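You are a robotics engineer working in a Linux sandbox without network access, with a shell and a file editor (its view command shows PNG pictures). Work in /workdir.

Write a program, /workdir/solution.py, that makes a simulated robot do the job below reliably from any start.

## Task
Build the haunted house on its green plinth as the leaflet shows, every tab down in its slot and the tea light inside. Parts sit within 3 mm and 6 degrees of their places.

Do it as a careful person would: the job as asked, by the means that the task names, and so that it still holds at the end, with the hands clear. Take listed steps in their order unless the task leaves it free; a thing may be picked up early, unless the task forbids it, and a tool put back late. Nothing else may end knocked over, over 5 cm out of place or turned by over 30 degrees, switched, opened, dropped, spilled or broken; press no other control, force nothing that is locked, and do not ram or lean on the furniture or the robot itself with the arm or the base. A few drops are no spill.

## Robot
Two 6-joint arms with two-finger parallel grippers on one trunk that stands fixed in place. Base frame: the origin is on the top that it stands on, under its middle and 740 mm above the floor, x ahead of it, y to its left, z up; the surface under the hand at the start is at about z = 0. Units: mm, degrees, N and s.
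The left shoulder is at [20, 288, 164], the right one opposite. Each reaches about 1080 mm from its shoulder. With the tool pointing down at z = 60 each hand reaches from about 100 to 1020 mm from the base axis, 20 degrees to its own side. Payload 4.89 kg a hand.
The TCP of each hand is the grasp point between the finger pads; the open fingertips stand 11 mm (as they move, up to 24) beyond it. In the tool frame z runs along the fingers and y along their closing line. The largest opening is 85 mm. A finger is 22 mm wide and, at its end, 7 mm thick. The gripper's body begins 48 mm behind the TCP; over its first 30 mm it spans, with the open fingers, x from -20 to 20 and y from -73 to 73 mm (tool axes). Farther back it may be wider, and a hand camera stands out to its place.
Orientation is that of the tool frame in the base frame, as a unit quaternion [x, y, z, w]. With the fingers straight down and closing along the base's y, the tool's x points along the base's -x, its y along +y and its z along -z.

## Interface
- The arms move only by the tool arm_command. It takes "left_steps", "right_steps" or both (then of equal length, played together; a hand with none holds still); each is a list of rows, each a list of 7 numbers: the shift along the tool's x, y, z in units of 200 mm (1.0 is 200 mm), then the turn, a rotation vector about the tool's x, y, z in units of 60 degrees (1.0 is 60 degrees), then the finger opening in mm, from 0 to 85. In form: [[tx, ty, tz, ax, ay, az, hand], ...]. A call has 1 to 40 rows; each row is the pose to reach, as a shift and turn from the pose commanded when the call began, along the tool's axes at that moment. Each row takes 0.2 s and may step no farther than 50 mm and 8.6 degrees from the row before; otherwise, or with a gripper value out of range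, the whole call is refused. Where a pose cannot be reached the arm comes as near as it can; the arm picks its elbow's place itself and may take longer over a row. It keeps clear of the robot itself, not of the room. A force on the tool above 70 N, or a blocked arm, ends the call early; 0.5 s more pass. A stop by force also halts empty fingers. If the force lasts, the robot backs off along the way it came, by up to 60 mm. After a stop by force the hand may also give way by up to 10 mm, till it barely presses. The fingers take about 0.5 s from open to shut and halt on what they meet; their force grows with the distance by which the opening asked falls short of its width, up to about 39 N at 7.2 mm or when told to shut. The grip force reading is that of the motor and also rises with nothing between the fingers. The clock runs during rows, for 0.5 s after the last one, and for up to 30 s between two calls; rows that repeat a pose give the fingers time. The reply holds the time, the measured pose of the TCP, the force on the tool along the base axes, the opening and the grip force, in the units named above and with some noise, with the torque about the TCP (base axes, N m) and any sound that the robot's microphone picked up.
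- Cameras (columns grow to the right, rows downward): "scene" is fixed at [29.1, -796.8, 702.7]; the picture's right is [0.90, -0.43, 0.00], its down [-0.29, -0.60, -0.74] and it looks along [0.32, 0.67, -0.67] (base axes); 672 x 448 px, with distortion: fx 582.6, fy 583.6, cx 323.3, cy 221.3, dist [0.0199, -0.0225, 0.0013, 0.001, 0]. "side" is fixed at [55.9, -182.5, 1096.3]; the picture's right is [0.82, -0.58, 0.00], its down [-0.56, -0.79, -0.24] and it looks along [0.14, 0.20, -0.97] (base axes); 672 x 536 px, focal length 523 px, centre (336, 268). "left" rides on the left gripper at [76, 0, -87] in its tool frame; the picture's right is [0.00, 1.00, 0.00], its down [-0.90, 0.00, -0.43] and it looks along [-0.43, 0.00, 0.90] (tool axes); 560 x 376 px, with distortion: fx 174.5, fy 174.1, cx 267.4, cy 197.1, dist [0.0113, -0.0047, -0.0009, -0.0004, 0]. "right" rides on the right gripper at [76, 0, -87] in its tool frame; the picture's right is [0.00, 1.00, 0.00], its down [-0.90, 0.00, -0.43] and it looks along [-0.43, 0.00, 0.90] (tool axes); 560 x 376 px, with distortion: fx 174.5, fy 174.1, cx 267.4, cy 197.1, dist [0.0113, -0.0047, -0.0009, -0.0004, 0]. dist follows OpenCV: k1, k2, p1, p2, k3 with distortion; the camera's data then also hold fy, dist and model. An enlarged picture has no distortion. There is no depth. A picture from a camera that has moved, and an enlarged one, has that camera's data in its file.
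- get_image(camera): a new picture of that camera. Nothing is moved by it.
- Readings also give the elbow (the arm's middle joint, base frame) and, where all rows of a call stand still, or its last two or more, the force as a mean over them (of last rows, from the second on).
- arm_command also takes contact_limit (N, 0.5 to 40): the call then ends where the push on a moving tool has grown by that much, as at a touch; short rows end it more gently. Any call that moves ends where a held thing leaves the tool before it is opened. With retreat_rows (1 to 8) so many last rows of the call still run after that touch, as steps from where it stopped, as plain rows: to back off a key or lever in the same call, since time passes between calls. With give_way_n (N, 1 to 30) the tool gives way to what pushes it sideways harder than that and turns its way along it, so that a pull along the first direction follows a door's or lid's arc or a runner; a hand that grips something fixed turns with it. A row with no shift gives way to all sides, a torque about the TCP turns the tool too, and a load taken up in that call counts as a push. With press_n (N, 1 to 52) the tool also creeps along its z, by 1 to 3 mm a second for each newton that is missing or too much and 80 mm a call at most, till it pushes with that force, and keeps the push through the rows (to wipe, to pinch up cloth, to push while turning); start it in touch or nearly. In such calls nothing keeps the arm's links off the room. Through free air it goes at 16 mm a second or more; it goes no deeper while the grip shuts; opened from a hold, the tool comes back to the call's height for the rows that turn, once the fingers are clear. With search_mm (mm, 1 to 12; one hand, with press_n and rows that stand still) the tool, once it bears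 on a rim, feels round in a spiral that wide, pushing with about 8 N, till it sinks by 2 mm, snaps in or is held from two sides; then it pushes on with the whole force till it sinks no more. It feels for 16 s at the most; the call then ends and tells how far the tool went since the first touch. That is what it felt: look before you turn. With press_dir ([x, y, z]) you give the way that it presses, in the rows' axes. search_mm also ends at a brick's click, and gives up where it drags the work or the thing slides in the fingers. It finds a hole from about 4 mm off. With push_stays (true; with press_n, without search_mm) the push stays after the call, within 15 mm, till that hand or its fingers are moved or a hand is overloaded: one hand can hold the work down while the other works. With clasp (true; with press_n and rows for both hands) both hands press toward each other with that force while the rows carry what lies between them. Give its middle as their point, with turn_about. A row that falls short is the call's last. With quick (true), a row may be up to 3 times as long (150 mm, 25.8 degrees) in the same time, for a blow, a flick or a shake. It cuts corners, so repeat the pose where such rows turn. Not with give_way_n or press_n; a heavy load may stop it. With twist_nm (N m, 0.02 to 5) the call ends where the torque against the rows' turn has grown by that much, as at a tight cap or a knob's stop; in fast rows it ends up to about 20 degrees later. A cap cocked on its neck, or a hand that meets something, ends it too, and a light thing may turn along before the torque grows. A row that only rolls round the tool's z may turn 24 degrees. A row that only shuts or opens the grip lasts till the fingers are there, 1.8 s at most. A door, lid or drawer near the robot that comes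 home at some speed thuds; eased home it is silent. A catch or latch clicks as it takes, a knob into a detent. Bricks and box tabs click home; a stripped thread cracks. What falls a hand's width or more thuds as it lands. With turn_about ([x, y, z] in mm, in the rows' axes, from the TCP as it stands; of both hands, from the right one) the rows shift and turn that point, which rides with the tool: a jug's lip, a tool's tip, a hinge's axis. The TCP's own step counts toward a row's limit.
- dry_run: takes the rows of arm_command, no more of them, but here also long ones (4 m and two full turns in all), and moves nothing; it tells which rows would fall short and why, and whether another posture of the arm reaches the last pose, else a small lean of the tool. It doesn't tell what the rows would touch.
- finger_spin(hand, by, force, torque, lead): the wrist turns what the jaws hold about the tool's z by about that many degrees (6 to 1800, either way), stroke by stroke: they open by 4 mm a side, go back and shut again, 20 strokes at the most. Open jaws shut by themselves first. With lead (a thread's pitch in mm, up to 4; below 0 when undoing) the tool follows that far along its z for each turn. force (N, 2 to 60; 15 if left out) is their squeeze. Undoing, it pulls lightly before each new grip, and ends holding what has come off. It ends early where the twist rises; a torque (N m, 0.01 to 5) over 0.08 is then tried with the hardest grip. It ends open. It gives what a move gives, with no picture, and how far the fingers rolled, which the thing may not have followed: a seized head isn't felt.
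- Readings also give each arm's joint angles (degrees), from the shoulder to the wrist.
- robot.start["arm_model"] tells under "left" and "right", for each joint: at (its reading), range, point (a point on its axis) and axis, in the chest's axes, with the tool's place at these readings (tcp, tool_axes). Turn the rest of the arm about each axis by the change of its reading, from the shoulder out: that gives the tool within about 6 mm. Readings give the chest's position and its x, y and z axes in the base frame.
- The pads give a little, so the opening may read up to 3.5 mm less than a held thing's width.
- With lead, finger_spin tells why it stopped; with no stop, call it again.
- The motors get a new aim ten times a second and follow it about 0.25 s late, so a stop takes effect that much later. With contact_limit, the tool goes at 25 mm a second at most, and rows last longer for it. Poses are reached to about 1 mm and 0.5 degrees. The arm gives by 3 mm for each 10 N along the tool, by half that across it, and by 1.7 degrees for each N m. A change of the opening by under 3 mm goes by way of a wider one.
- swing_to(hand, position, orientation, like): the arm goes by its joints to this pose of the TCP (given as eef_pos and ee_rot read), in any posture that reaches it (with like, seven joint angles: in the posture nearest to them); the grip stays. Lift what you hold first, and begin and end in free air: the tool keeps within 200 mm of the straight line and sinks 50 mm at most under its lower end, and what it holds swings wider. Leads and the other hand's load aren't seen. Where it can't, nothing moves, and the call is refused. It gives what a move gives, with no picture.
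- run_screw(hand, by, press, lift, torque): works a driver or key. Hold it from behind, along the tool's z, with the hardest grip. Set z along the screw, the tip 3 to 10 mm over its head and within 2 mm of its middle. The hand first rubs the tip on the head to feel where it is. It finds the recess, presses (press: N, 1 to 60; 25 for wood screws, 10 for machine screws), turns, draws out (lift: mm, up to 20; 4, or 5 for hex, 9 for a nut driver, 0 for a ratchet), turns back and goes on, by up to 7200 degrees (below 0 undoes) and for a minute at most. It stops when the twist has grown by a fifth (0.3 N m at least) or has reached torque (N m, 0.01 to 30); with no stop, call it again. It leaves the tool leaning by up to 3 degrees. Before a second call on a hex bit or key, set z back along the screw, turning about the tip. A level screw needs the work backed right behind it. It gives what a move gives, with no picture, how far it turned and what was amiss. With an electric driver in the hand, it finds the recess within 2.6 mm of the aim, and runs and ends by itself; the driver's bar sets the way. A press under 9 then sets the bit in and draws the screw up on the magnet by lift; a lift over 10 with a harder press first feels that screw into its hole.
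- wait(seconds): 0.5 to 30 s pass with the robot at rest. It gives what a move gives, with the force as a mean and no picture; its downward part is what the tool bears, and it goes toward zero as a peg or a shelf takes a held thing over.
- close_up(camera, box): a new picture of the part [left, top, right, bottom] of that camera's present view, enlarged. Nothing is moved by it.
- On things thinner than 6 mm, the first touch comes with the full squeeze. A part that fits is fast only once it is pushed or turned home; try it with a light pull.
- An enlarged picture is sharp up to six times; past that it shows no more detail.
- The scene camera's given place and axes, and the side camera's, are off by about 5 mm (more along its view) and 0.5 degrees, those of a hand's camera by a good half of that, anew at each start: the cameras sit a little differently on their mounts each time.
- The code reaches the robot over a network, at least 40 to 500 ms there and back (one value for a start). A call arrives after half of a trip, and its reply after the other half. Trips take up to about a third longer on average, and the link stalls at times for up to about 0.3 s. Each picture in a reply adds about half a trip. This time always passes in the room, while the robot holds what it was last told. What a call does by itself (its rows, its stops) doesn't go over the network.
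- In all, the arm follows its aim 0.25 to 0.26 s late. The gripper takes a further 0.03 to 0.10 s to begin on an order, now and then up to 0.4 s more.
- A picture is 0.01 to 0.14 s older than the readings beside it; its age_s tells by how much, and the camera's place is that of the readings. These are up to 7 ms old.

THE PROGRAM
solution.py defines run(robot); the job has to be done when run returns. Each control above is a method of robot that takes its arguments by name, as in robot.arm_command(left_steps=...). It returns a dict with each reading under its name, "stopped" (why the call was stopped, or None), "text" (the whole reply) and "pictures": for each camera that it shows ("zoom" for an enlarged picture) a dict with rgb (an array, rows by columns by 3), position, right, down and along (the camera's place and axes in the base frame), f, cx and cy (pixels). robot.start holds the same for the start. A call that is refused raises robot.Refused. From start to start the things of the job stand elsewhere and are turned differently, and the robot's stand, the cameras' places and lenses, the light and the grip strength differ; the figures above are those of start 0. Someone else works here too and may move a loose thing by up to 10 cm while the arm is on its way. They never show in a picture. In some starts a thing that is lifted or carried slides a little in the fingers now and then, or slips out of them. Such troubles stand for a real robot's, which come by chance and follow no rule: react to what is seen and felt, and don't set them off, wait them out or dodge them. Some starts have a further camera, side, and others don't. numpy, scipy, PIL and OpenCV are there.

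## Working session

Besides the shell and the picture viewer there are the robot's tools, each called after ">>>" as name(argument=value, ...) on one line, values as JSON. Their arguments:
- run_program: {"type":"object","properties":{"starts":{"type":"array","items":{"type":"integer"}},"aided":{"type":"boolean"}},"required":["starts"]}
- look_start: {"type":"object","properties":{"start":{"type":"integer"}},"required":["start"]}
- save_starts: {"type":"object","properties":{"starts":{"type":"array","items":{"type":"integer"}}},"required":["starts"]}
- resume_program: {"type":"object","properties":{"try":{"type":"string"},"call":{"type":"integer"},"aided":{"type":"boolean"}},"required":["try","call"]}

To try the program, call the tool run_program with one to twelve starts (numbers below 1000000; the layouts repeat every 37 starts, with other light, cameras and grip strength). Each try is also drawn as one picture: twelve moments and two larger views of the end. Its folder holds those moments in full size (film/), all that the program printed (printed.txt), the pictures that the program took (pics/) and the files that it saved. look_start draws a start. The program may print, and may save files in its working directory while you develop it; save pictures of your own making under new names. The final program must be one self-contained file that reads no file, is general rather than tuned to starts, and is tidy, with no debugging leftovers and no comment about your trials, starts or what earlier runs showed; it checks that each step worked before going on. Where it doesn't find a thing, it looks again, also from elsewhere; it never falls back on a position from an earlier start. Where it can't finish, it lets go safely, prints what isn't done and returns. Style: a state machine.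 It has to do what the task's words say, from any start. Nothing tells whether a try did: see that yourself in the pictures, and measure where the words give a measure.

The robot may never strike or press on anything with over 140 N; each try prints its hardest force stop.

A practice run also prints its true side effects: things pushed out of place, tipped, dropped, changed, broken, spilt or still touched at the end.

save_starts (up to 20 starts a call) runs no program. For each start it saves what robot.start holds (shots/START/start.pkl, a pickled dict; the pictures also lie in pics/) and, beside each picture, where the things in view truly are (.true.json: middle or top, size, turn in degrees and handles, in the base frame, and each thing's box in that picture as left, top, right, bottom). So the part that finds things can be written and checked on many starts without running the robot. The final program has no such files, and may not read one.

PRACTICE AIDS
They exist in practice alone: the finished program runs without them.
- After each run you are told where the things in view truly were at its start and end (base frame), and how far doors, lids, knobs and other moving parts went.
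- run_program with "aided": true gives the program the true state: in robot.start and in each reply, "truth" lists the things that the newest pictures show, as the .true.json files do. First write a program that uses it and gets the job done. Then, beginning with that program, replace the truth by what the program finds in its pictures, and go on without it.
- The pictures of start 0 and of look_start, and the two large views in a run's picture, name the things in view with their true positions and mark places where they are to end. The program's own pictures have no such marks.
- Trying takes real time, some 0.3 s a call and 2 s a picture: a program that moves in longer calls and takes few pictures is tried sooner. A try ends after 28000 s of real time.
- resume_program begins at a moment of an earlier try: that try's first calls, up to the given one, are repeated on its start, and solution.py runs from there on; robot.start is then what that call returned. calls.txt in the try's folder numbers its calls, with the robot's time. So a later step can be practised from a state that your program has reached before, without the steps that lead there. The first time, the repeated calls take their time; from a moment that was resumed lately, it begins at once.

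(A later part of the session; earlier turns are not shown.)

View /tmp/a.png

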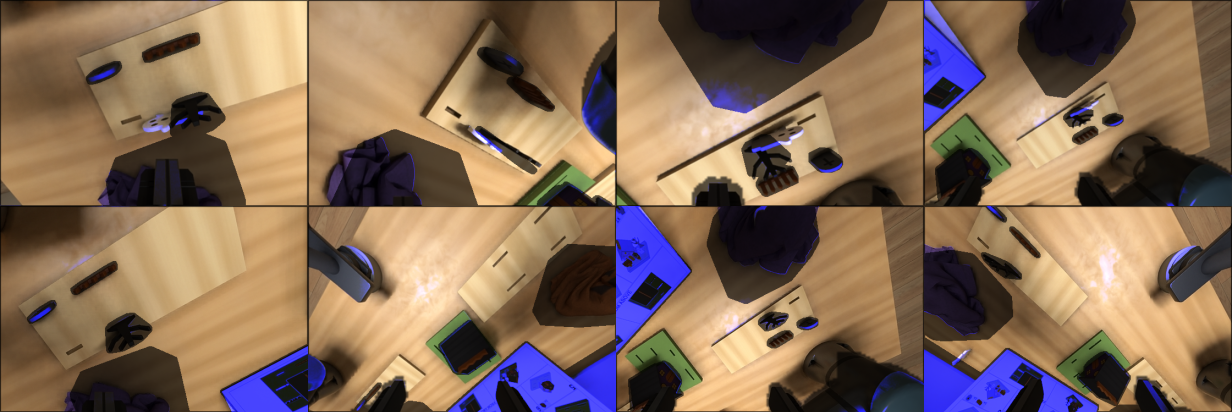

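```bash
cd /workdir; ls; ls src dev; wc -l src/*; cat dev/build.py; cat dev/hook.py
```

```text
dev
pics
runs
shots
solution.py
src
start0
dev:
base.py
bench.py
build.py
e1.py
e10.py
e11.py
e12.py
e13.py
e2.py
e3.py
e4.py
e5.py
e6.py
e7.py
e8.py
e9.py
fake.py
hook.py
lib.py
mos.py
off.py
show.py
sm.py
sub.py
util.py

src:
p1_geometry.py
p2_kit.py
p3_vision.py
p4_model.py
p5_hand.py
p6_scene.py
p7_grasp.py
p8_finder.py
p9_build.py
   224 src/p1_geometry.py
    92 src/p2_kit.py
   398 src/p3_vision.py
   135 src/p4_model.py
   132 src/p5_hand.py
   236 src/p6_scene.py
   237 src/p7_grasp.py
   205 src/p8_finder.py
   301 src/p9_build.py
  1960 total
# build.py [hook] ["OPT dict"]  -> solution.py
import sys,glob
src=''.join(open(p).read() for p in sorted(glob.glob('/workdir/src/p*.py')))
for a in sys.argv[1:]:
    src+='\n\n'+(open(a).read() if a.endswith('.py') else 'OPT=dict(%s)\n'%a)
compile(src,'s','exec')
open('/workdir/solution.py','w').write(src)
import pickle, time, sys, traceback
np.set_printoptions(precision=2,suppress=True,linewidth=200)
DEV=dict(t=0,pics=[],truth={},calls=0,state='')
def say(*a):
    with open('log.txt','a') as f: print('%5.0f c%d'%(DEV['t'],DEV['calls']),*a,file=f)
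class Spy:
    def __init__(s,r): s.r=r; s.start=r.start; s.Refused=r.Refused
    def __getattr__(s,n):
        f=getattr(s.r,n)
        def g(**k):
            r=f(**k); DEV['calls']+=1; DEV['t']=r.get('time_s',DEV['t'])
            if r.get('truth'):
                for t in r['truth']: DEV['truth'][t['name']]=t
            if n=='close_up': DEV['z']=r['pictures']['zoom']
            extra=[l for l in r['text'].split('\n') if not l.startswith(('left_','right_','chest','time_s','truth','stopped in','hardest','stops so far','head pan')) and 'joints allow' not in l] if n!='close_up' else []
            if r.get('stopped') or extra and 'every row is in reach' not in extra: say('      !',n,{a:b for a,b in k.items() if 'steps' not in a and a!='press_dir'},r.get('stopped'),'|'.join(extra)[:300])
            return r
        return g
_photo=Hand.photograph
def photograph(self,*a,**k):
    p=_photo(self,*a,**k); z=DEV['z']; p.number=len(DEV['pics']); DEV['pics'].append(1)
    e=dict(tag=DEV['state'],hand=self.name,data=dict(z,rgb=cv2.imencode('.png',np.asarray(z['rgb']))[1]),tool=p.tool,spheres=p.spheres,mount=self.camera.mount,wood=self.camera.wood)
    with open('pics.pkl','ab') as f: pickle.dump(e,f)
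    return p
Hand.photograph=photograph
_fit=fit
def name_of(shape):
    for k in STEPS:
        if k.shape.prisms[0].outline is shape.prisms[0].outline: return k.name
    return 'leaflet' if shape is LEAFLET else 'plinth' if shape.prisms[0] is PLINTH.prisms[0] else 'holder'
def fit(shape,guess,pictures,spread,others=(),*a,**k):
    t=time.process_time(); m=_fit(shape,guess,pictures,spread,others,*a,**k)
    if len(pictures)<4: say('    fit',name_of(shape),[p.number for p in pictures],'sup %.2f/%.2f n%d'%(m.support,m.sharpness,m.count),'at',m.pose[:3,3].round(1),'yaw %.1f tilt %.1f'%(yaw_of(m.pose),tilt_of(m.pose)),'d',untwist(inverse(guess)@m.pose).round(1))
    with open('fits.pkl','ab') as f: pickle.dump(dict(name=name_of(shape),frame=shape.prisms[0].frame,guess=guess,pose=m.pose,spread=spread,support=m.support,sharpness=m.sharpness,count=m.count,pics=[p.number for p in pictures],tools=[p.tool for p in pictures],mounts=[p.camera.mount for p in pictures],others=[(name_of(b.shape),b.pose) for b in others],state=DEV['state']),f)
    return m
_find=Finder.find
def find(self,pictures,shape,last,*a):
    t=time.process_time(); m=_find(self,pictures,shape,last,*a)
    say('    find',name_of(shape),'%d-%d'%(pictures[0].number,pictures[-1].number),'sup %.2f/%.2f n%d'%(m.support,m.sharpness,m.count),*(() if m.pose is None else ('at',Body(shape,m.pose).centre.round(1),'yaw %.1f tilt %.1f'%(yaw_of(m.pose),tilt_of(m.pose)))),'' if last is None or m.pose is None else 'moved %.1f'%length(m.pose[:3,3]-last[:3,3]),'%.1fs'%(time.process_time()-t))
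    return m
Finder.find=find
def snapshot(b):
    sc=b.scene
    return dict(table=sc.table,stands=[(h.pose,{k.name:v for k,v in h.seats.items()}) for h in sc.stands],parts={k.name:p.pose for k,p in sc.parts.items()},leaflet=sc.leaflet.pose,cloths=[c.pose for c in sc.cloths],overviews=b.finder.overviews,
      hands=[dict(mount=h.camera.mount,wood=h.camera.wood,pose=h.pose,aim=h.aim,grip=h.grip,opening=h.opening,load=h.load and h.load.pose) for h in b.hands],kind=b.kind and b.kind.name,hand=b.hand and b.hand.name,grasp=b.grasp and vars(b.grasp),variant=b.variant,flags=(b.finder.calibrated,b.watched,b.reviewed,b.tries_in_hand),dropped=set(DEV.get('dropped',())))
def restore(b,s):
    sc=b.scene; K={k.name:k for k in STEPS}
    sc.table=s['table']; sc.leaflet.pose=s['leaflet']; sc.wall.pose=None if s['leaflet'] is None else shift(s['leaflet'][0,3]); b.finder.overviews=s['overviews']; DEV['dropped']=set(s['dropped'])
    for h,p in zip(sc.cloths,s['cloths']): h.pose=p
    for h,(p,seats) in zip(sc.stands,s['stands']): h.pose=p; h.seats={K[n]:v for n,v in seats.items()}
    for n,p in s['parts'].items(): sc.parts[K[n]].pose=p
    b.kind=K.get(s['kind']); b.variant=s['variant']; b.finder.calibrated,b.watched,b.reviewed,b.tries_in_hand=s['flags']; b.grasp=s['grasp'] and Grasp(**s['grasp'])
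    for h,d in zip(b.hands,s['hands']):
        h.camera.mount,h.camera.wood,h.pose,h.aim,h.grip,h.opening=d['mount'],d['wood'],d['pose'],d['aim'],d['grip'],d['opening']
        h.load=None if d['load'] is None else Body(b.kind.shape,d['load'])
        if h.name==s['hand']: b.hand=h
def wrap(name):
    f=getattr(Builder,name)
    def g(self):
        DEV['state']=name+' '+(self.kind.name if self.kind else ''); say(DEV['state'].upper())
        with open('states.pkl','ab') as o: pickle.dump(dict(call=DEV['calls'],state=name,npics=len(DEV['pics']),**snapshot(self)),o)
        try: r=f(self)
        except Exception as e:
            if not isinstance(e,Setback): say('  SETBACK EXC',traceback.format_exc())
            say('  SETBACK',e); DEV.setdefault('setbacks',[]).append('%s: %s'%(DEV['state'],e))
            if len(DEV['setbacks'])>OPT.get('most',12): print('DEV ABORT',DEV['setbacks']); return State.DONE
            raise
        if name=='survey': say('  mounts',[untwist(inverse(CAMERA_MOUNT)@h.camera.mount) for h in self.hands],'plinth',self.scene.plinth.pose[:3,3],'leaflet',untwist(self.scene.leaflet.pose).round(),'cloths',[None if c.pose is None else c.pose[:2,3] for c in self.scene.cloths])
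        if name=='check' and OPT.get('until')==self.kind.name: return State.DONE
        return r
    setattr(Builder,name,g)
for st in State:
    if st is not State.DONE: wrap(st.name.lower())
def wrap_plan(name):
    f=getattr(Planner,name)
    def plan(self,*a,**k):
        t=time.process_time(); p=f(self,*a,**k)
        if p: say('  '+name,p.hand.name,'direct' if p.direct else 'indirect','cost %.1f w%d o%d d%d'%(p.cost,p.grasp.width,p.grasp.opening,p.grasp.depth),'tcp',p.grasp.pose[:3,3].round(1),'along',p.grasp.pose[:3,2],'at',(p.pose@p.grasp.pose)[:3,3].round(),'lean %d'%(180-tilt_of(p.pose@p.grasp.pose)),'%.1fs'%(time.process_time()-t))
        return p
    setattr(Planner,name,plan)
wrap_plan('picking'); wrap_plan('handover')
_cmd=Hand.command
def command(self,poses,**o):
    b=DEV['b']; grip=self.grip
    if self.load and self is b.hand and DEV['state'].startswith('carry') and b.kind.name in OPT.get('drop',()) and b.kind.name not in DEV.setdefault('dropped',set()) and len(poses)>3:
        DEV['dropped'].add(b.kind.name); n=max(1,int(len(poses)*DEV['random'].uniform(*OPT.get('when',(0,.7))))); poses=poses[:n+1]
        rows=self.rows(poses)
        for r in rows[-2:]: r[-1]=min(85.,self.opening+14.)
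        r=self.robot.arm_command(**{self.name+'_steps':rows}); self.read(r); self.aim=self.pose; say('  DEV DROP at',self.pose[:3,3])
        poses=[self.aim]*4
    try: r=_cmd(self,poses,**o)
    finally:
        if DEV['state'].startswith('seat') and self.load: say('    ',{k:v for k,v in o.items() if k!='press_dir'},'off',b.offset(),'F',self.force,'open',self.opening)
        if DEV['state'].startswith(('pick','hand_over')) and grip==0 and len(poses)==3: say('     shut',self.name,self.opening,'F',self.force,self.other.force)
    if not r and 'press_n' not in o: say('      short',self.name,untwist(inverse(poses[-1])@self.pose),self.pose[:3,3],self.force)
    return r
Hand.command=command
OPT={}
def run(robot):
    b=DEV['b']=Builder(Spy(robot)); DEV['random']=np.random.default_rng(int(abs(b.hands[0].pose[0,3])*10)+OPT.get('seed',0))
    if 'resume' in OPT:
        R=OPT['resume']; f=open(R[0],'rb')
        while True:
            s=pickle.load(f)
            if s['call']==R[1] and (len(R)<3 or s['state']==R[2]): break
        restore(b,s); DEV['calls']=s['call']; Builder.survey=lambda self,old=Builder.survey: (setattr(Builder,'survey',old),State[s['state'].upper()])[1]
    b.run()
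    print('setbacks:',DEV.get('setbacks',[]))
```

```bash
cd /workdir; cat src/p1*.py src/p2*.py
```

```text
"""Builds the haunted house on its plinth, in the order of the leaflet.

The hand cameras find the kit by matching its shapes and calibrate themselves on the plinth. Each part is then
taken through a state machine: locate, plan, pick, inspect in the hand, place, check.

Poses are 4 x 4 matrices in the base frame; lengths are in mm and angles in degrees.
"""
import copy
import functools
import itertools
from collections import Counter
from contextlib import suppress
from dataclasses import dataclass, field, replace
from enum import Enum, auto

import cv2
import numpy as np
from scipy.ndimage import gaussian_filter1d, uniform_filter
from scipy.optimize import least_squares
from scipy.spatial.distance import cdist
from scipy.spatial.transform import Rotation


# ----------------------------------------------------------------------------------------------------------------------
# Geometry
# ----------------------------------------------------------------------------------------------------------------------

UP = np.array([0.0, 0.0, 1.0])


def shift(x=0.0, y=0.0, z=0.0):
    pose = np.eye(4)
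    pose[:3, 3] = x, y, z
    return pose


def turn(x=0.0, y=0.0, z=0.0):
    """The rotation with this rotation vector."""
    pose = np.eye(4)
    pose[:3, :3] = Rotation.from_rotvec([x, y, z], degrees=True).as_matrix()
    return pose


def twist(six):
    return shift(*six[:3]) @ turn(*six[3:])


def untwist(pose):
    return np.r_[pose[:3, 3], Rotation.from_matrix(pose[:3, :3]).as_rotvec(degrees=True)]


def inverse(pose):
    return np.linalg.inv(pose)


def apply(pose, points):
    return np.asarray(points, float) @ pose[:3, :3].T + pose[:3, 3]


def dot(a, b):
    return np.einsum("...i,...i->...", a, b)


def length(vectors):
    return np.sqrt(dot(vectors, vectors))


def unit(vectors):
    return vectors / np.maximum(length(vectors), 1e-9)[..., None]


def yaw_of(pose):
    return np.degrees(np.arctan2(pose[1, 0], pose[0, 0]))


def tilt_of(pose):
    """The angle between a pose's z axis and the upright."""
    return np.degrees(np.arccos(np.clip(pose[2, 2], -1, 1)))


def at_height(pose, z):
    return shift(z=z - pose[2, 3]) @ pose


def segment_distance(points, a, b):
    along = np.clip(dot(points - a, b - a) / np.maximum(dot(b - a, b - a), 1e-9), 0, 1)
    return length(points - a - along[..., None] * (b - a))


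def rectangle(width, height, x=0.0, z=0.0):
    return np.array([(-1, -1), (1, -1), (1, 1), (-1, 1)]) * (width / 2, height / 2) + (x, z)


def arc(radius, start=0, end=345, count=24, x=0.0, z=0.0):
    angles = np.radians(np.linspace(start, end, count))
    return [(x + radius * np.cos(a), z + radius * np.sin(a)) for a in angles]


def mirrored(right_half):
    """A whole outline, from its right half listed upward."""
    return list(right_half) + [(-x, z) for x, z in reversed(right_half) if abs(x) > 1e-6]


LEVEL = turn(x=-90)  # lays a prism's outline into the x-y plane


class Prism:
    """An anticlockwise outline in the x-z plane of a frame, extruded evenly along y, with dark marks on its faces."""

    MARGIN = 30.0

    def __init__(self, outline, depth, colour=None, frame=np.eye(4), marks=()):
        self.outline = np.array(outline, float)
        self.marks = [np.array(mark, float)[::-1] for mark in marks]
        self.half, self.colour, self.frame = depth / 2, colour, frame
        low, high = self.outline.min(0), self.outline.max(0)
        self.low, self.high = np.array([low[0], -self.half, low[1]]), np.array([high[0], self.half, high[1]])
        self.origin, self.cell = low - self.MARGIN, max(1.0, (high - low).max() / 200)
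        axes = [np.arange(a, b + self.MARGIN, self.cell) for a, b in zip(self.origin, high)]
        grid = np.stack(np.meshgrid(*axes, indexing="ij"), -1)
        nearest, inside = np.full(grid.shape[:2], np.inf), np.zeros(grid.shape[:2], bool)
        for a, b in zip(self.outline, np.roll(self.outline, -1, 0)):
            nearest = np.minimum(nearest, segment_distance(grid, a, b))
            if a[1] != b[1]:
                crossing = a[0] + (grid[..., 1] - a[1]) * (b[0] - a[0]) / (b[1] - a[1])
                inside ^= ((a[1] > grid[..., 1]) != (b[1] > grid[..., 1])) & (grid[..., 0] < crossing)
        self.field = np.where(inside, -nearest, nearest)

    def moved(self, pose):
        prism = copy.copy(self)
        prism.frame = pose @ self.frame
        return prism

    def outline_distance(self, points):
        cells = (points[..., ::2] - self.origin) / self.cell
        kept = np.clip(cells, 0, np.array(self.field.shape) - 1.001)
        i, j = kept[..., 0].astype(int), kept[..., 1].astype(int)
        s, t = kept[..., 0] - i, kept[..., 1] - j
        near = self.field[i, j] * (1 - t) + self.field[i, j + 1] * t
        far = self.field[i + 1, j] * (1 - t) + self.field[i + 1, j + 1] * t
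        return np.maximum(near * (1 - s) + far * s, np.where(length(cells - kept) > 0,
                          length(np.maximum(np.maximum(self.low - points, points - self.high), 0)[..., ::2]), -np.inf))

    def distance(self, points):
        """Signed distance of points in the prism's own frame."""
        flat, deep = self.outline_distance(points), np.abs(points[..., 1]) - self.half
        return np.hypot(np.maximum(flat, 0), np.maximum(deep, 0)) + np.minimum(np.maximum(flat, deep), 0)

    def hides(self, eye, points):
        """Which points, in the prism's own frame, it hides from the eye."""
        rays = eye - points
        rays[np.abs(rays) < 1e-6] = 1e-6
        a, b = (self.low + 0.3 - points) / rays, (self.high - 0.3 - points) / rays
        enter, leave = np.maximum(np.minimum(a, b).max(1), 0), np.minimum(np.maximum(a, b).min(1), 1)
        hidden = enter < leave
        steps = np.linspace(enter[hidden], leave[hidden], 24).T
        probes = points[hidden, None] + steps[..., None] * rays[hidden, None]
        hidden[hidden] = self.outline_distance(probes).min(1) < -0.4
        return hidden

    def edges(self):
        """Rows of point, tangent and the normals of the two faces that meet there, in the frame of the shape."""
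        rows, y = [], np.array([0.0, 1.0, 0.0])
        spacing = np.clip(length(self.high - self.low) / 45, 1.5, 4.0)
        for ring in [self.outline, *self.marks]:
            corners = np.insert(ring, 1, 0.0, axis=1)
            spans = np.roll(corners, -1, 0) - corners
            normals = np.cross(y, unit(spans))
            for corner, span, normal, before in zip(corners, spans, normals, np.roll(normals, 1, 0)):
                count = max(1, round(length(span) / spacing))
                for side, k in itertools.product((-1, 1), range(count)):
                    rows.append([corner + span * (k + 0.5) / count + side * self.half * y, unit(span), side * y, normal])
                if ring is self.outline and np.cross(normal, before)[1] > 1e-3:
                    count = max(1, round(2 * self.half / spacing))
                    rows += [[corner + self.half * (2 * (k + 0.5) / count - 1) * y, y, before, normal]
                             for k in range(count)]
        rows = np.array(rows) @ self.frame[:3, :3].T
        rows[:, 0] += self.frame[:3, 3]
        return rows


class Shape:
    """A solid made of prisms."""

    def __init__(self, *prisms):
        self.prisms = prisms
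        edges = [prism.edges() for prism in prisms]
        self.edges = np.concatenate(edges)
        self.colours = np.concatenate([[prism.colour] * len(rows) for prism, rows in zip(prisms, edges)])
        self.points = self.edges[:, 0]
        self.centre = (self.points.min(0) + self.points.max(0)) / 2
        self.radius = length(self.points - self.centre).max()

    def moved(self, pose):
        return Shape(*(prism.moved(pose) for prism in self.prisms))

    def distance(self, points):
        return np.min([prism.distance(apply(inverse(prism.frame), points)) for prism in self.prisms], 0)

    def hides(self, eye, points):
        frames = [inverse(prism.frame) for prism in self.prisms]
        return np.any([prism.hides(apply(f, eye), apply(f, points)) for prism, f in zip(self.prisms, frames)], 0)


@dataclass(eq=False)
class Body:
    """A shape at a pose."""
    shape: Shape
    pose: np.ndarray = None

    @property
    def centre(self):
        return apply(self.pose, self.shape.centre)

    @property
    def points(self):
        return apply(self.pose, self.shape.points)

    def distance(self, points):
        return self.shape.distance(apply(inverse(self.pose), points))

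    def hides(self, eye, points):
        back = inverse(self.pose)
        return self.shape.hides(apply(back, eye), apply(back, points))


# ----------------------------------------------------------------------------------------------------------------------
# The kit. A panel's frame lies in the middle of its shoulder line: x across it, y through it and z up.
# ----------------------------------------------------------------------------------------------------------------------

THICKNESS, TAB_DEPTH, SLOT_PLAY = 5.0, 13.0, 0.5
PLINTH_TOP, HOLDER_TOP, RING_HEIGHT = 24.0, 16.0, 5.0


@dataclass(eq=False)
class Kind:
    """A kind of part, and its place in the frame of the plinth's top."""
    name: str
    shape: Shape
    seat: np.ndarray
    holds: list  # prisms whose two flat faces the fingers can squeeze
    tab: float = 0.0  # half the length of its tab
    symmetry: int = 2  # in how many turns about its z axis it is the same

    def variants(self, pose):
        return np.array([pose @ turn(z=360 * k / self.symmetry) for k in range(self.symmetry)])

    @property
    def rest(self):
        """Its usual pose on the table: flat if it has a tab, else upright."""
        pose = turn(x=90 * bool(self.tab))
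        points = apply(pose, self.shape.points)
        return shift(*-points[:, :2].mean(0), 1 - points[:, 2].min()) @ pose


def panel(name, colour, tab, outline, seat, edges=(), marks=()):
    """A flat part with a tab. Edges lists width, lower and upper end of the stretches where its sides are parallel."""
    foot = [(-tab, 0), (-tab, 1.5 - TAB_DEPTH), (1.5 - tab, -TAB_DEPTH), (tab - 1.5, -TAB_DEPTH),
            (tab, 1.5 - TAB_DEPTH), (tab, 0)]
    face = Prism(foot + list(outline), THICKNESS, colour, marks=marks)
    sides = [Prism(rectangle(THICKNESS, high - low, 0, (low + high) / 2), width, frame=turn(z=90))
             for width, low, high in [(2 * tab, 1.5 - TAB_DEPTH, 0), *edges]]
    return Kind(name, Shape(face), seat, [face, *sides], tab)


GABLE_OUTLINE = mirrored([(45, 0), (45, 70), (0, 115)])
WALL_OUTLINE = mirrored([(34, 0), (34, 68)])
BACK_WINDOW = [rectangle(28.8, 41, 0, 55)]
WALL_WINDOWS = [rectangle(18.5, 24.8, x, 40) for x in (-15.1, 15.1)]
DOOR_AND_WINDOWS = [mirrored([(13, 0)] + arc(13, 0, 90, 5, z=41)), arc(9.7, 0, 330, 12, z=82),
                    *(rectangle(14.8, 20.8, x, 46) for x in (-29, 29))]
TREE_OUTLINE = mirrored([(23.5, 0), (7.4, 19.5), (6.4, 38), (20.3, 50.5), (28, 73.5), (25, 74.7), (16.7, 54), (5.6, 46),
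                         (4.2, 68), (14.7, 85), (12, 87), (3.6, 76), (2.8, 88)])
GHOST_OUTLINE = mirrored([(19, 0), (16.5, 28), (25.6, 35.7), (26, 40.2), (22.3, 42.7), (15.7, 39.2)]
                         + [(14.9 * x, 46 + 17 * z) for x, z in arc(1, 0, 90, 6)])
GHOST_FACE = [np.multiply(arc(1, 0, 324, 10), size) + middle
              for size, middle in (((3, 4.5), (-6, 48)), ((3, 4.5), (6, 48)), ((3.5, 5), (0, 33)))]
DOORWAY = np.array(list(itertools.product((-9, -5, 5, 9), (-3, 3), range(4, 30, 4))), float)
CROSS = mirrored([(2, 12), (2, 26), (8, 26), (8, 30), (2, 30), (2, 36)])
STONE_OUTLINE = mirrored([(17, 0)] + arc(17, 0, 90, 7, z=28))
FENCE_OUTLINE = [(33, 0), (33, 7)] + [(x + dx, z) for x in (26, 13, 0, -13, -26)
                                      for dx, z in ((4, 7), (4, 28), (0, 35), (-4, 28), (-4, 7))] + [(-33, 7), (-33, 0)]
CREST = Prism(mirrored([(40, 4), (40, 25), (30, 18.5), (20, 25), (10, 18.5), (0, 25)]), THICKNESS, "orange", turn(z=90))
SLOPE = Prism(rectangle(78, 104, 39), 4.4, frame=turn(y=45) @ shift(z=2.2) @ LEVEL)

TEA_LIGHT = Kind("tea light", Shape(Prism(arc(18.5), 17, "white", shift(z=8.5) @ LEVEL),
                                    Prism(arc(3.3, 0, 315, 8), 10, None, shift(z=26) @ LEVEL)),
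                 shift(-22, 24), [Prism(rectangle(6, 17, 0, 8.5), 37), Prism(rectangle(4, 6, 0, 24.5), 7.5)],
                 symmetry=36)
BACK_GABLE = panel("back gable", "purple", 18, GABLE_OUTLINE, shift(-22, 61.5), marks=BACK_WINDOW)
LEFT_WALL, RIGHT_WALL = (
    panel(f"{side} side wall", "purple", 22, WALL_OUTLINE, shift(x, 24) @ turn(z=90), [(68, 0, 68)], WALL_WINDOWS)
    for side, x in (("left", -64.5), ("right", 20.5)))
DOOR_GABLE = panel("door gable", "purple", 28, GABLE_OUTLINE, shift(-22, -13.5), marks=DOOR_AND_WINDOWS)
ROOF = Kind("roof", Shape(Prism(mirrored([(0, 0), (55.5, -55.5), (61.5, -55.5), (0, 6.2)]), 104, "dark"), CREST),
            shift(-22, 24, 115), [CREST, SLOPE])
GHOST = panel("ghost", "white", 14, GHOST_OUTLINE, shift(68, -12), [(37, 0, 12)], GHOST_FACE)
TREE = panel("tree", "dark", 16, TREE_OUTLINE, shift(73, 45))
FENCE = panel("fence", "orange", 25, FENCE_OUTLINE, shift(-58, -60), [(60, 8, 28), (66, 0, 7)])
GRAVESTONE = panel("gravestone", "grey", 11.5, STONE_OUTLINE, shift(35, -60), [(34, 0, 29)], [CROSS])
STEPS = [TEA_LIGHT, BACK_GABLE, LEFT_WALL, RIGHT_WALL, DOOR_GABLE, ROOF, GHOST, TREE, FENCE, GRAVESTONE]


def slot(kind):
    corners = np.c_[rectangle(2 * kind.tab + SLOT_PLAY, THICKNESS + SLOT_PLAY), np.zeros(4)]
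    return apply(kind.seat, corners)[:, :2]


PLINTH = Shape(
    Prism(rectangle(210, 160), PLINTH_TOP, "green", shift(z=-PLINTH_TOP / 2) @ LEVEL,
          [slot(kind) for kind in STEPS if kind.tab]),
    Prism(arc(23), RING_HEIGHT, None, TEA_LIGHT.seat @ shift(z=RING_HEIGHT / 2) @ LEVEL))
HOLDER = Shape(Prism(rectangle(300, 120), HOLDER_TOP, None, shift(z=-HOLDER_TOP / 2) @ LEVEL))
HOLDER_SEATS = [
    {BACK_GABLE: shift(-100, 37), DOOR_GABLE: shift(20, 37), LEFT_WALL: shift(20, -37), RIGHT_WALL: shift(-100, -37)},
    {TREE: shift(35, 37), GHOST: shift(118, 37), FENCE: shift(38, -37), GRAVESTONE: shift(120, -37)}]
```

```bash
cd /workdir; cat src/p3*.py
```

```text
# ----------------------------------------------------------------------------------------------------------------------
# Vision
# ----------------------------------------------------------------------------------------------------------------------

LEAST_SUPPORT, LEAST_COUNT = 0.55, 12
MISTAKEN_FOR = {"white": ["grey"], "grey": ["white", "dark"], "dark": ["grey", "purple"], "orange": ["purple"]}
WOOD = np.array([185.0, 140.0, 95.0])
# The space over the table, in cells: the middle of the first one, their size, their number and that round them.
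CORNER, CELL, CELLS, BORDER = np.array([(20, -700, 3), (4, 4, 6), (175, 350, 32), (50, 50, 1)])
FLOOR = CORNER + CELL * np.stack(np.meshgrid(range(CELLS[0]), range(CELLS[1]), 0), -1)[:, :, 0]


def step_up(value, at, width):
    return 0.5 + 0.5 * np.tanh((value - at) / width)


def sample(image, pixels):
    pixels = pixels.astype(np.float32)
    return cv2.remap(image, pixels[..., 0], pixels[..., 1], cv2.INTER_LINEAR, borderMode=cv2.BORDER_REPLICATE)


def behind(spheres, eye, points):
    """Which points are hidden from the eye by spheres, given as rows of centre and radius."""
    rays, centres = points - eye, spheres[:, :3] - eye
    along = unit(rays) @ centres.T
    hidden = (along > 0) & (along < length(rays)[:, None])
    hidden &= dot(centres, centres) - along ** 2 < (spheres[:, 3] + 1) ** 2
    return hidden[:, length(centres) > 35].any(1)


@dataclass(eq=False)
class Camera:
    """What is known of a hand camera: its pose on the tool, and the colour in which it shows the table's wood."""
    mount: np.ndarray
    wood: np.ndarray = field(default_factory=WOOD.copy)


class Picture:
    """An enlarged picture, with the tool's pose and the robot's spheres at the time when it was taken."""

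    def __init__(self, data, camera, tool, spheres):
        self.rgb = np.asarray(data["rgb"], np.float32)
        self.focal, self.centre = data["f"], np.array([data["cx"], data["cy"]]) - 0.5
        self.size = np.array(self.rgb.shape[1::-1])
        self.camera, self.tool, self.spheres = camera, tool, spheres
        self._layers = {}

    @property
    def pose(self):
        return self.tool @ self.camera.mount

    def project(self, points, pose=None):
        local = apply(inverse(self.pose if pose is None else pose), points)
        return self.centre + self.focal * local[..., :2] / np.maximum(local[..., 2:], 1.0)

    def shows(self, points, border=3):
        """Which points lie within the picture and not behind the robot."""
        pixels = self.project(points)
        shown = ((pixels > border) & (pixels < self.size - 1 - border)).all(-1)
        shown[shown] = ~behind(self.spheres, self.pose[:3, 3], points[shown])
        return shown

    def likeness_at(self, colour, points, bodies):
        """How well the picture fits a colour at those of the points that neither robot nor bodies hide."""
        seen = self.shows(points) & ~np.any([body.hides(self.pose[:3, 3], points) for body in bodies], 0)
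        return self.read(colour, 0, self.project(points)[None])[0, seen, 3]

    def past_robot(self):
        pixels = np.stack(np.meshgrid(*(np.arange(2, end, 4) for end in self.size)), -1)
        rays = np.insert((pixels - self.centre) / self.focal, 2, 1, axis=-1).reshape(-1, 3)
        return ~behind(self.spheres, self.pose[:3, 3], apply(self.pose, 400 * rays)).reshape(pixels.shape[:2])

    def mask(self, bodies):
        """An image that is 0 along its border and where the robot or the bodies may show, and 1 elsewhere."""
        mask = cv2.resize(self.past_robot.astype(np.float32), self.size)
        for body in bodies:
            ahead = body.points[apply(inverse(self.pose), body.points)[:, 2] > 30]
            if len(ahead):
                cv2.fillConvexPoly(mask, cv2.convexHull(self.project(ahead).astype(np.int32)), 0.0)
        return cv2.erode(mask, np.ones((5, 5)), borderValue=0)

    def likeness(self, colour):
        """How well each pixel fits a colour, from 0 to 1."""
        balanced = cv2.GaussianBlur(self.rgb, (0, 0), 0.7) * (WOOD / self.camera.wood).astype(np.float32)
        r, g, b = np.log(balanced + 6).transpose(2, 0, 1)
        neutral = step_up(b - r, -0.42, 0.08) * step_up(g - b, -0.2, 0.06) * step_up(r - g, -0.1, 0.05)
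        return {"green": lambda: step_up(g - np.maximum(r, b), 0.1, 0.06),
                "purple": lambda: step_up(b - g, 0.22, 0.08) * step_up(r - g, 0.05, 0.06),
                "orange": lambda: step_up(r - g, 0.55, 0.07) * step_up(g - b, 0.2, 0.1),
                "dark": lambda: np.maximum(step_up(-np.maximum(r, b), -3.75, 0.15), neutral * step_up(-g, -4.65, 0.12)),
                "grey": lambda: neutral * step_up(g, 3.9, 0.15),
                "white": lambda: neutral * step_up(g, 4.5, 0.15),
                None: lambda: np.ones_like(g)}[colour]()

    def _layer(self, colour, blur):
        """Three channels of tone and one of likeness to a colour, as bytes; the more blurred, the smaller."""
        if (colour, blur) not in self._layers:
            if blur:
                shrink = max(int(blur / 1.4), 1)
                layer = cv2.resize(self._layer(colour, 0), self.size // shrink, interpolation=cv2.INTER_AREA)
                layer = cv2.GaussianBlur(layer, (0, 0), blur / shrink)
            else:
                layer = np.rint(255 * np.dstack([np.sqrt(self.rgb / 255), self.likeness(colour)])).astype(np.uint8)
            self._layers[colour, blur] = layer
        return self._layers[colour, blur]

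    def read(self, colour, blur, pixels):
        """Tone and likeness to a colour at a grid of pixels, from 0 to 1."""
        layer = self._layer(colour, blur)
        return sample(layer, (pixels + 0.5) * (layer.shape[1::-1] / self.size) - 0.5) * np.float32(1 / 255)


class Sight:
    """The edges of a body that a picture shows, and how they move in it when the body moves in its own frame."""

    def __init__(self, picture, body, others):
        self.picture, eye, axes = picture, picture.pose[:3, 3], body.pose[:3, :3]
        points = body.points
        tangents, first, second = (body.shape.edges[:, k] @ axes.T for k in (1, 2, 3))
        faces = np.c_[dot(first, eye - points), dot(second, eye - points)] > 0
        seen = faces.any(1) & picture.shows(points) & (np.abs(dot(tangents, unit(eye - points))) < 0.995)
        seen &= ~faces.all(1) | (dot(first, second) < 0.9)
        for other in [body, *others]:
            if seen.any() and segment_distance(other.centre, eye, body.centre) < other.shape.radius + body.shape.radius:
                seen[seen] = ~other.hides(eye, points[seen])
        self.local, self.colours = body.shape.points[seen], body.shape.colours[seen]
        self.outline = ~faces[seen].all(1)
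        self.scale = picture.focal / max(apply(inverse(picture.pose), body.centre)[2], 30.0)
        points = points[seen]
        self.pixels = picture.project(points)

        def motion(direction):
            return (picture.project(points + 0.01 * direction) - self.pixels) / 0.01

        self.tangents = unit(motion(tangents[seen]))
        normals = self.tangents[:, ::-1] * (1, -1)
        outward = motion(second[seen] + first[seen] * self.outline[:, None])
        self.normals = normals * np.where(dot(normals, outward) < 0, -1, 1)[:, None]
        turns = [np.radians(np.cross(axis, points - body.pose[:3, 3])) for axis in axes.T]
        self.jacobian = np.stack([motion(direction) for direction in [*axes.T, *turns]])

    def _read(self, pixels, blur):
        """The layers at pixels whose last but one axis runs over the edge points."""
        values = np.zeros(pixels.shape[:-1] + (4,), np.float32)
        for colour in set(self.colours):
            chosen = self.colours == colour
            values[:, chosen] = self.picture.read(colour, blur, pixels[:, chosen])
        return values

    def agreement(self, moves, blur_mm):
        """For each small move of the body, how much contrast and right colour its edges would lie on."""
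        blur = 2 ** (round(2 * np.log2(np.clip(blur_mm * self.scale, 0.7, 16))) / 2)
        pixels = self.pixels + np.tensordot(moves, self.jacobian, 1)
        inner, outer = (self._read(pixels + side * (blur + 0.5) * self.normals, blur) for side in (-1, 1))
        contrast = np.tanh(length((inner - outer)[..., :3]) / 0.15)
        return (contrast * (0.3 + 0.7 * inner[..., 3]) + self.outline * (inner - outer)[..., 3]).sum(1)

    def measure(self, reach_mm):
        """For each edge point, how far along its normal the picture's edge lies (pixels), and how sure that is."""
        reach = max(reach_mm * self.scale, 1.5)
        steps = np.arange(-reach - 4, reach + 4, 0.25)
        lines = self.pixels + steps[:, None, None] * self.normals
        profiles = np.mean([self._read(lines + aside * self.tangents, 0) for aside in (-1.5, 0, 1.5)], 0)
        slope = length(gaussian_filter1d(profiles[..., :3], 3.0, axis=0, order=1)) * 4
        peaks = (slope > np.roll(slope, 1, 0)) & (slope >= np.roll(slope, -1, 0)) & (np.abs(steps) < reach)[:, None]
        strength = peaks * np.tanh(slope / 0.06) * (0.4 + 0.6 * np.roll(profiles[..., 3], 10, 0))
        best = np.clip((strength * np.exp(-(steps[:, None] / reach) ** 2)).argmax(0), 1, len(steps) - 2)
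        index = np.arange(len(best))
        before, peak, after = (slope[best + k, index] for k in (-1, 0, 1))
        offsets = steps[best] + 0.125 * np.clip((before - after) / (before - 2 * peak + after - 1e-9), -1, 1)
        return offsets, strength[best, index]


@dataclass
class Match:
    """A fitted pose. Support is the share of its visible outline that the pictures confirm, count the number of
    points on that outline, and sharpness how exactly all its visible edges lie on those of the pictures."""
    pose: np.ndarray
    support: float = 0.0
    count: int = 0
    sharpness: float = 0.0

    def __bool__(self):
        return bool(self.support > LEAST_SUPPORT and self.count >= LEAST_COUNT)

    @property
    def merit(self):
        return self.support + self.sharpness


def sights_of(shape, pose, pictures, others):
    sights = [Sight(picture, Body(shape, pose), others) for picture in pictures]
    return [sight for sight in sights if len(sight.pixels) > 3]


def judge(shape, pose, pictures, others=()):
    """How well the pictures agree with a shape at a pose."""
    found, exact = [[0.0]], [[0.0]]
    for sight in sights_of(shape, pose, pictures, others):
        offsets, strengths = sight.measure(0.8)
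        found.append(np.minimum(2 * strengths, 1)[sight.outline])
        exact.append(np.minimum(2 * strengths, 1) * np.exp(-offsets ** 2 / (0.5 + (0.35 * sight.scale) ** 2)))
    found = np.concatenate(found)
    return Match(pose, found.mean(), len(found) - 1, np.concatenate(exact).mean())


def roam(shape, guess, pictures, spread, others, random):
    """A rough fit, by drawing poses ever closer round the best ones so far, in ever sharper pictures."""
    pose, doubt = guess, np.diag(spread ** 2)
    blur = max(spread[:3].max(), np.radians(spread[3:].max()) * shape.radius / 2) / 2
    while blur > 0.3 and (sights := sights_of(shape, pose, pictures, others)):
        count = sum(len(sight.pixels) for sight in sights)
        moved, mean = untwist(inverse(guess) @ pose), np.zeros(6)
        for _ in range(4):
            moves = random.multivariate_normal(mean, doubt, 300)
            score = sum(sight.agreement(moves, blur) for sight in sights) / count
            best = moves[np.argsort(0.004 * (((moves + moved) / spread) ** 2).sum(1) - score)[:30]]
            mean, doubt = best.mean(0), 0.25 * doubt + 0.75 * np.cov(best.T)
        pose, blur, doubt = pose @ twist(mean), blur / 2, 2 * doubt + np.diag((spread / 12) ** 2)
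    return pose


def polish(shape, guess, pose, pictures, spread, others):
    """Takes a nearly right pose to where its edges lie best on those of the pictures."""
    for reach in (1.5, 1.0, 0.7):
        sights = sights_of(shape, pose, pictures, others)
        if not sights:
            break
        rows = np.concatenate([dot(sight.jacobian, sight.normals).T for sight in sights])
        offsets, weights = np.concatenate([sight.measure(reach) for sight in sights], 1)
        moved, move = untwist(inverse(guess) @ pose), np.zeros(6)
        for width in (3.0, 1.5, 0.7, 0.5, 0.5):
            weighted = rows.T * weights ** 2 / (1 + ((offsets - rows @ move) / width) ** 2)
            move = np.linalg.solve(weighted @ rows + np.diag(spread ** -2.0), weighted @ offsets - moved / spread ** 2)
        pose = pose @ twist(move)
    return judge(shape, pose, pictures, others)


def fit(shape, guess, pictures, spread, others=(), reaches=(0.35, 0.7, 1.0, 1.0)):
    """Fits a shape's edges to pictures. Spread is the guess's doubt along and about the shape's own axes."""
    spread, random = np.maximum(spread, 1e-3), np.random.default_rng(0)
    rough = [guess, *(roam(shape, guess, pictures, reach * spread, others, random) for reach in reaches)]
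    matches = [polish(shape, guess, pose, pictures, spread, others) for pose in rough]
    return max(matches, key=lambda m: m.sharpness - 0.003 * ((untwist(inverse(guess) @ m.pose) / spread) ** 2).sum())


def turned_in_plane(shape, pose):
    """The poses that a part is easily mistaken for: turned about the middle of its face."""
    face = shape.prisms[0]
    middle = apply(face.frame, (face.low + face.high) / 2)
    return [pose @ shift(*middle) @ turn(y=angle) @ shift(*-middle) for angle in range(45, 360, 45)]


def calibrate(plinth, pictures, cameras):
    """Corrects the plinth's pose and the cameras' mounts from all pictures together; says whether that worked."""
    spread = np.r_[8, 8, 4, 0.3, 0.3, 3, np.tile([3, 3, 3, 0.4, 0.4, 0.4], len(cameras))]
    seen = []
    for picture in pictures:
        match = fit(PLINTH, plinth.pose, [picture], np.array([6, 6, 5, 0.5, 0.5, 2]))
        if match:
            sight = Sight(picture, Body(PLINTH, match.pose), ())
            offsets, weights = sight.measure(0.8)
            weights /= (1 + (offsets / 0.5) ** 2) * np.sqrt(len(weights) / 20)
            seen.append((sight, sight.pixels + offsets[:, None] * sight.normals, weights))
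    if any(sum(sight.picture.camera is camera for sight, _, _ in seen) < 3 for camera in cameras):
        return False

    def unpack(values):
        mounts = {camera: CAMERA_MOUNT @ twist(six) for camera, six in zip(cameras, values[6:].reshape(-1, 6))}
        return plinth.pose @ twist(values[:6]), mounts

    def residuals(values):
        pose, mounts = unpack(values)
        errors = [values / spread]
        for sight, pixels, weights in seen:
            picture = sight.picture
            projected = picture.project(apply(pose, sight.local), picture.tool @ mounts[picture.camera])
            errors.append(weights * dot(projected - pixels, sight.normals))
        return np.concatenate(errors)

    plinth.pose, mounts = unpack(least_squares(residuals, 0 * spread, x_scale=spread).x)
    for camera in cameras:
        camera.mount = mounts[camera]
    return True


def probes_of(shape, share):
    """For each coloured prism: its colour, points in it with weights above 0 and points round it with weights below.

    Of the points round it, that share is kept which the shape itself hides least often."""
    random, coloured = np.random.default_rng(0), [prism for prism in shape.prisms if prism.colour]
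    for prism in coloured:
        inside, around = (apply(prism.frame, random.uniform(prism.low - margin, prism.high + margin, (2000, 3)))
                          for margin in (0, 15))
        around = around[np.abs(shape.distance(around) - 10) < 5][:400]
        hidden = np.mean([shape.hides(eye, around) for eye in 500 * unit(random.normal(size=(30, 3)))], 0)
        count = 90 // len(coloured) + 20
        inside, around = inside[shape.distance(inside) < 0][:count], around[hidden <= np.quantile(hidden, share)][:count]
        signs = np.ones(len(inside))
        for mark in prism.marks:
            signs[Prism(mark[::-1], 1).outline_distance(apply(inverse(prism.frame), inside)) < 0] = -1
        weights = np.r_[signs / (signs > 0).sum(), np.full(len(around), -1 / len(around))]
        yield prism.colour, np.concatenate([inside, around]), weights / len(coloured)


def ranked(scores, places):
    """The indices from the best score to the worst, where a score counts less for each better one near it."""
    order = np.argsort(-scores)
    squares = places[order, :2] // 120 @ (1, 100)
    ranks = np.zeros(len(order))
    for square in np.unique(squares):
        ranks[squares == square] = np.arange((squares == square).sum())
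    return order[np.argsort(0.04 * np.log(ranks + 1) - scores[order])]


class ColourMap:
    """How much of each colour a set of pictures shows in the space over the table, apart from known bodies."""

    def __init__(self, pictures, known):
        self.pictures, self.known, self._volumes = pictures, known, {}

    def volume(self, colour):
        """The colour's share in each cell, with a border of empty cells.

        Where a known body may show, a pixel counts only if it has the colour and the body has not."""
        if colour not in self._volumes:
            sums = np.zeros((*CELLS[::-1], 2), np.float32)
            alike = [body for body in self.known if set(body.shape.colours) & {colour, *MISTAKEN_FOR.get(colour, ())}]
            for picture in self.pictures:
                shown = picture.mask(alike) * cv2.GaussianBlur(picture.likeness(colour), (0, 0), 1.5)
                layer = np.dstack([shown, np.maximum(shown, picture.mask(self.known))])
                for level, total in enumerate(sums):
                    total += sample(layer, picture.project(FLOOR + UP * CELL[2] * level))
            self._volumes[colour] = np.pad(sums[..., 0] / (sums[..., 1] + 0.5), np.c_[BORDER, BORDER][::-1]).T
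        return self._volumes[colour]

    def scan(self, shape, rest, count):
        """Scores and poses of the best places for a shape that lies as at rest, but shifted and turned on the table."""
        yaws = np.arange(0, 360, np.clip(np.degrees(7 / shape.radius), 3, 20))
        scores = np.zeros((len(yaws), CELLS[1], CELLS[0]), np.float32)
        for colour, points, weights in probes_of(shape, 1.0):
            volume = self.volume(colour).T
            for score, yaw in zip(scores, yaws):
                cells = np.rint((apply(turn(z=yaw) @ rest, points) - UP * CORNER[2]) / CELL).astype(int) + BORDER
                for (i, j, level), weight in zip(np.maximum(cells, 0), weights.astype(np.float32)):
                    score += weight * volume[level, j:j + CELLS[1], i:i + CELLS[0]]
        places = []
        while scores.any() and len(places) < count:
            k, j, i = np.unravel_index(scores.argmax(), scores.shape)
            places.append((scores[k, j, i], shift(*FLOOR[j, i, :2]) @ turn(z=yaws[k]) @ rest))
            alike = np.abs((yaws - yaws[k] + 180) % 360 - 180) < (25 if shape.radius > 30 else 181)
            scores[alike, max(j - 6, 0):j + 7, max(i - 6, 0):i + 7] = -1
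        return places

    def patches(self, colour, size, count, random):
        """Random places, drawn from where a colour stands out from its surroundings of this size."""
        volume = self.volume(colour)
        chances = np.maximum(volume - uniform_filter(volume, (size / CELL).astype(int)), 0).ravel() ** 3 + 1e-12
        cells = random.choice(len(chances), count, p=chances / chances.sum(dtype=float))
        return CORNER + CELL * (np.transpose(np.unravel_index(cells, volume.shape)) - BORDER)

    def scores(self, probes, turns, places):
        """How well the colours fit a shape's probes at many poses, given as rotations and places."""
        scores, axes = np.zeros(len(places)), turns.as_matrix().transpose(0, 2, 1) / CELL
        for colour, points, weights in probes:
            cells = (points @ axes + (places - CORNER)[:, None] / CELL + BORDER + 0.5).astype(np.int32)
            scores += self.volume(colour)[tuple(np.clip(cells, 0, CELLS + BORDER).T)].T @ weights
        return scores

    def tumble(self, shape, count, random):
        """The likeliest poses of a shape that may lie, lean or stand in any way.

        Many guesses start at patches of its colour and each climbs by random steps, while the worst are given up."""
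        probes, found = list(probes_of(shape, 0.4)), []
        colour, points, weights = probes[0]
        turns = Rotation.from_quat(random.normal(size=(12000, 4)))
        inner = turns.apply(random.choice(points[weights > 0], len(turns)))
        places = self.patches(colour, 2 * shape.radius, len(turns), random) - inner
        scores = self.scores(probes, turns, places)
        for step, kept in zip(np.geomspace(25, 4, 90), np.geomspace(4000, 250, 90).astype(int)):
            best = ranked(scores, places + turns.apply(shape.centre))[:kept]
            turns, places, scores = turns[best], places[best], scores[best]
            moves = random.normal(size=(2, kept, 3)) * random.uniform(size=(2, kept, 3)) ** 3 * step
            new_turns = turns * Rotation.from_rotvec(2 * moves[0] / shape.radius)
            new_places = places + turns.apply(shape.centre + moves[1]) - new_turns.apply(shape.centre)
            new_scores = self.scores(probes, new_turns, new_places)
            better = (new_scores > scores)[:, None]
            turns = Rotation.from_quat(np.where(better, new_turns.as_quat(), turns.as_quat()))
            places, scores = np.where(better, new_places, places), np.maximum(new_scores, scores)
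        for k in ranked(scores, places + turns.apply(shape.centre)):
            pose = shift(*places[k]) @ turn(*turns[k].as_rotvec(degrees=True))
            points = apply(pose, shape.points[::5])
            if len(found) < count and all(Body(shape, other).distance(points).max() > 9 for other in found):
                found.append(pose)
        return found
```

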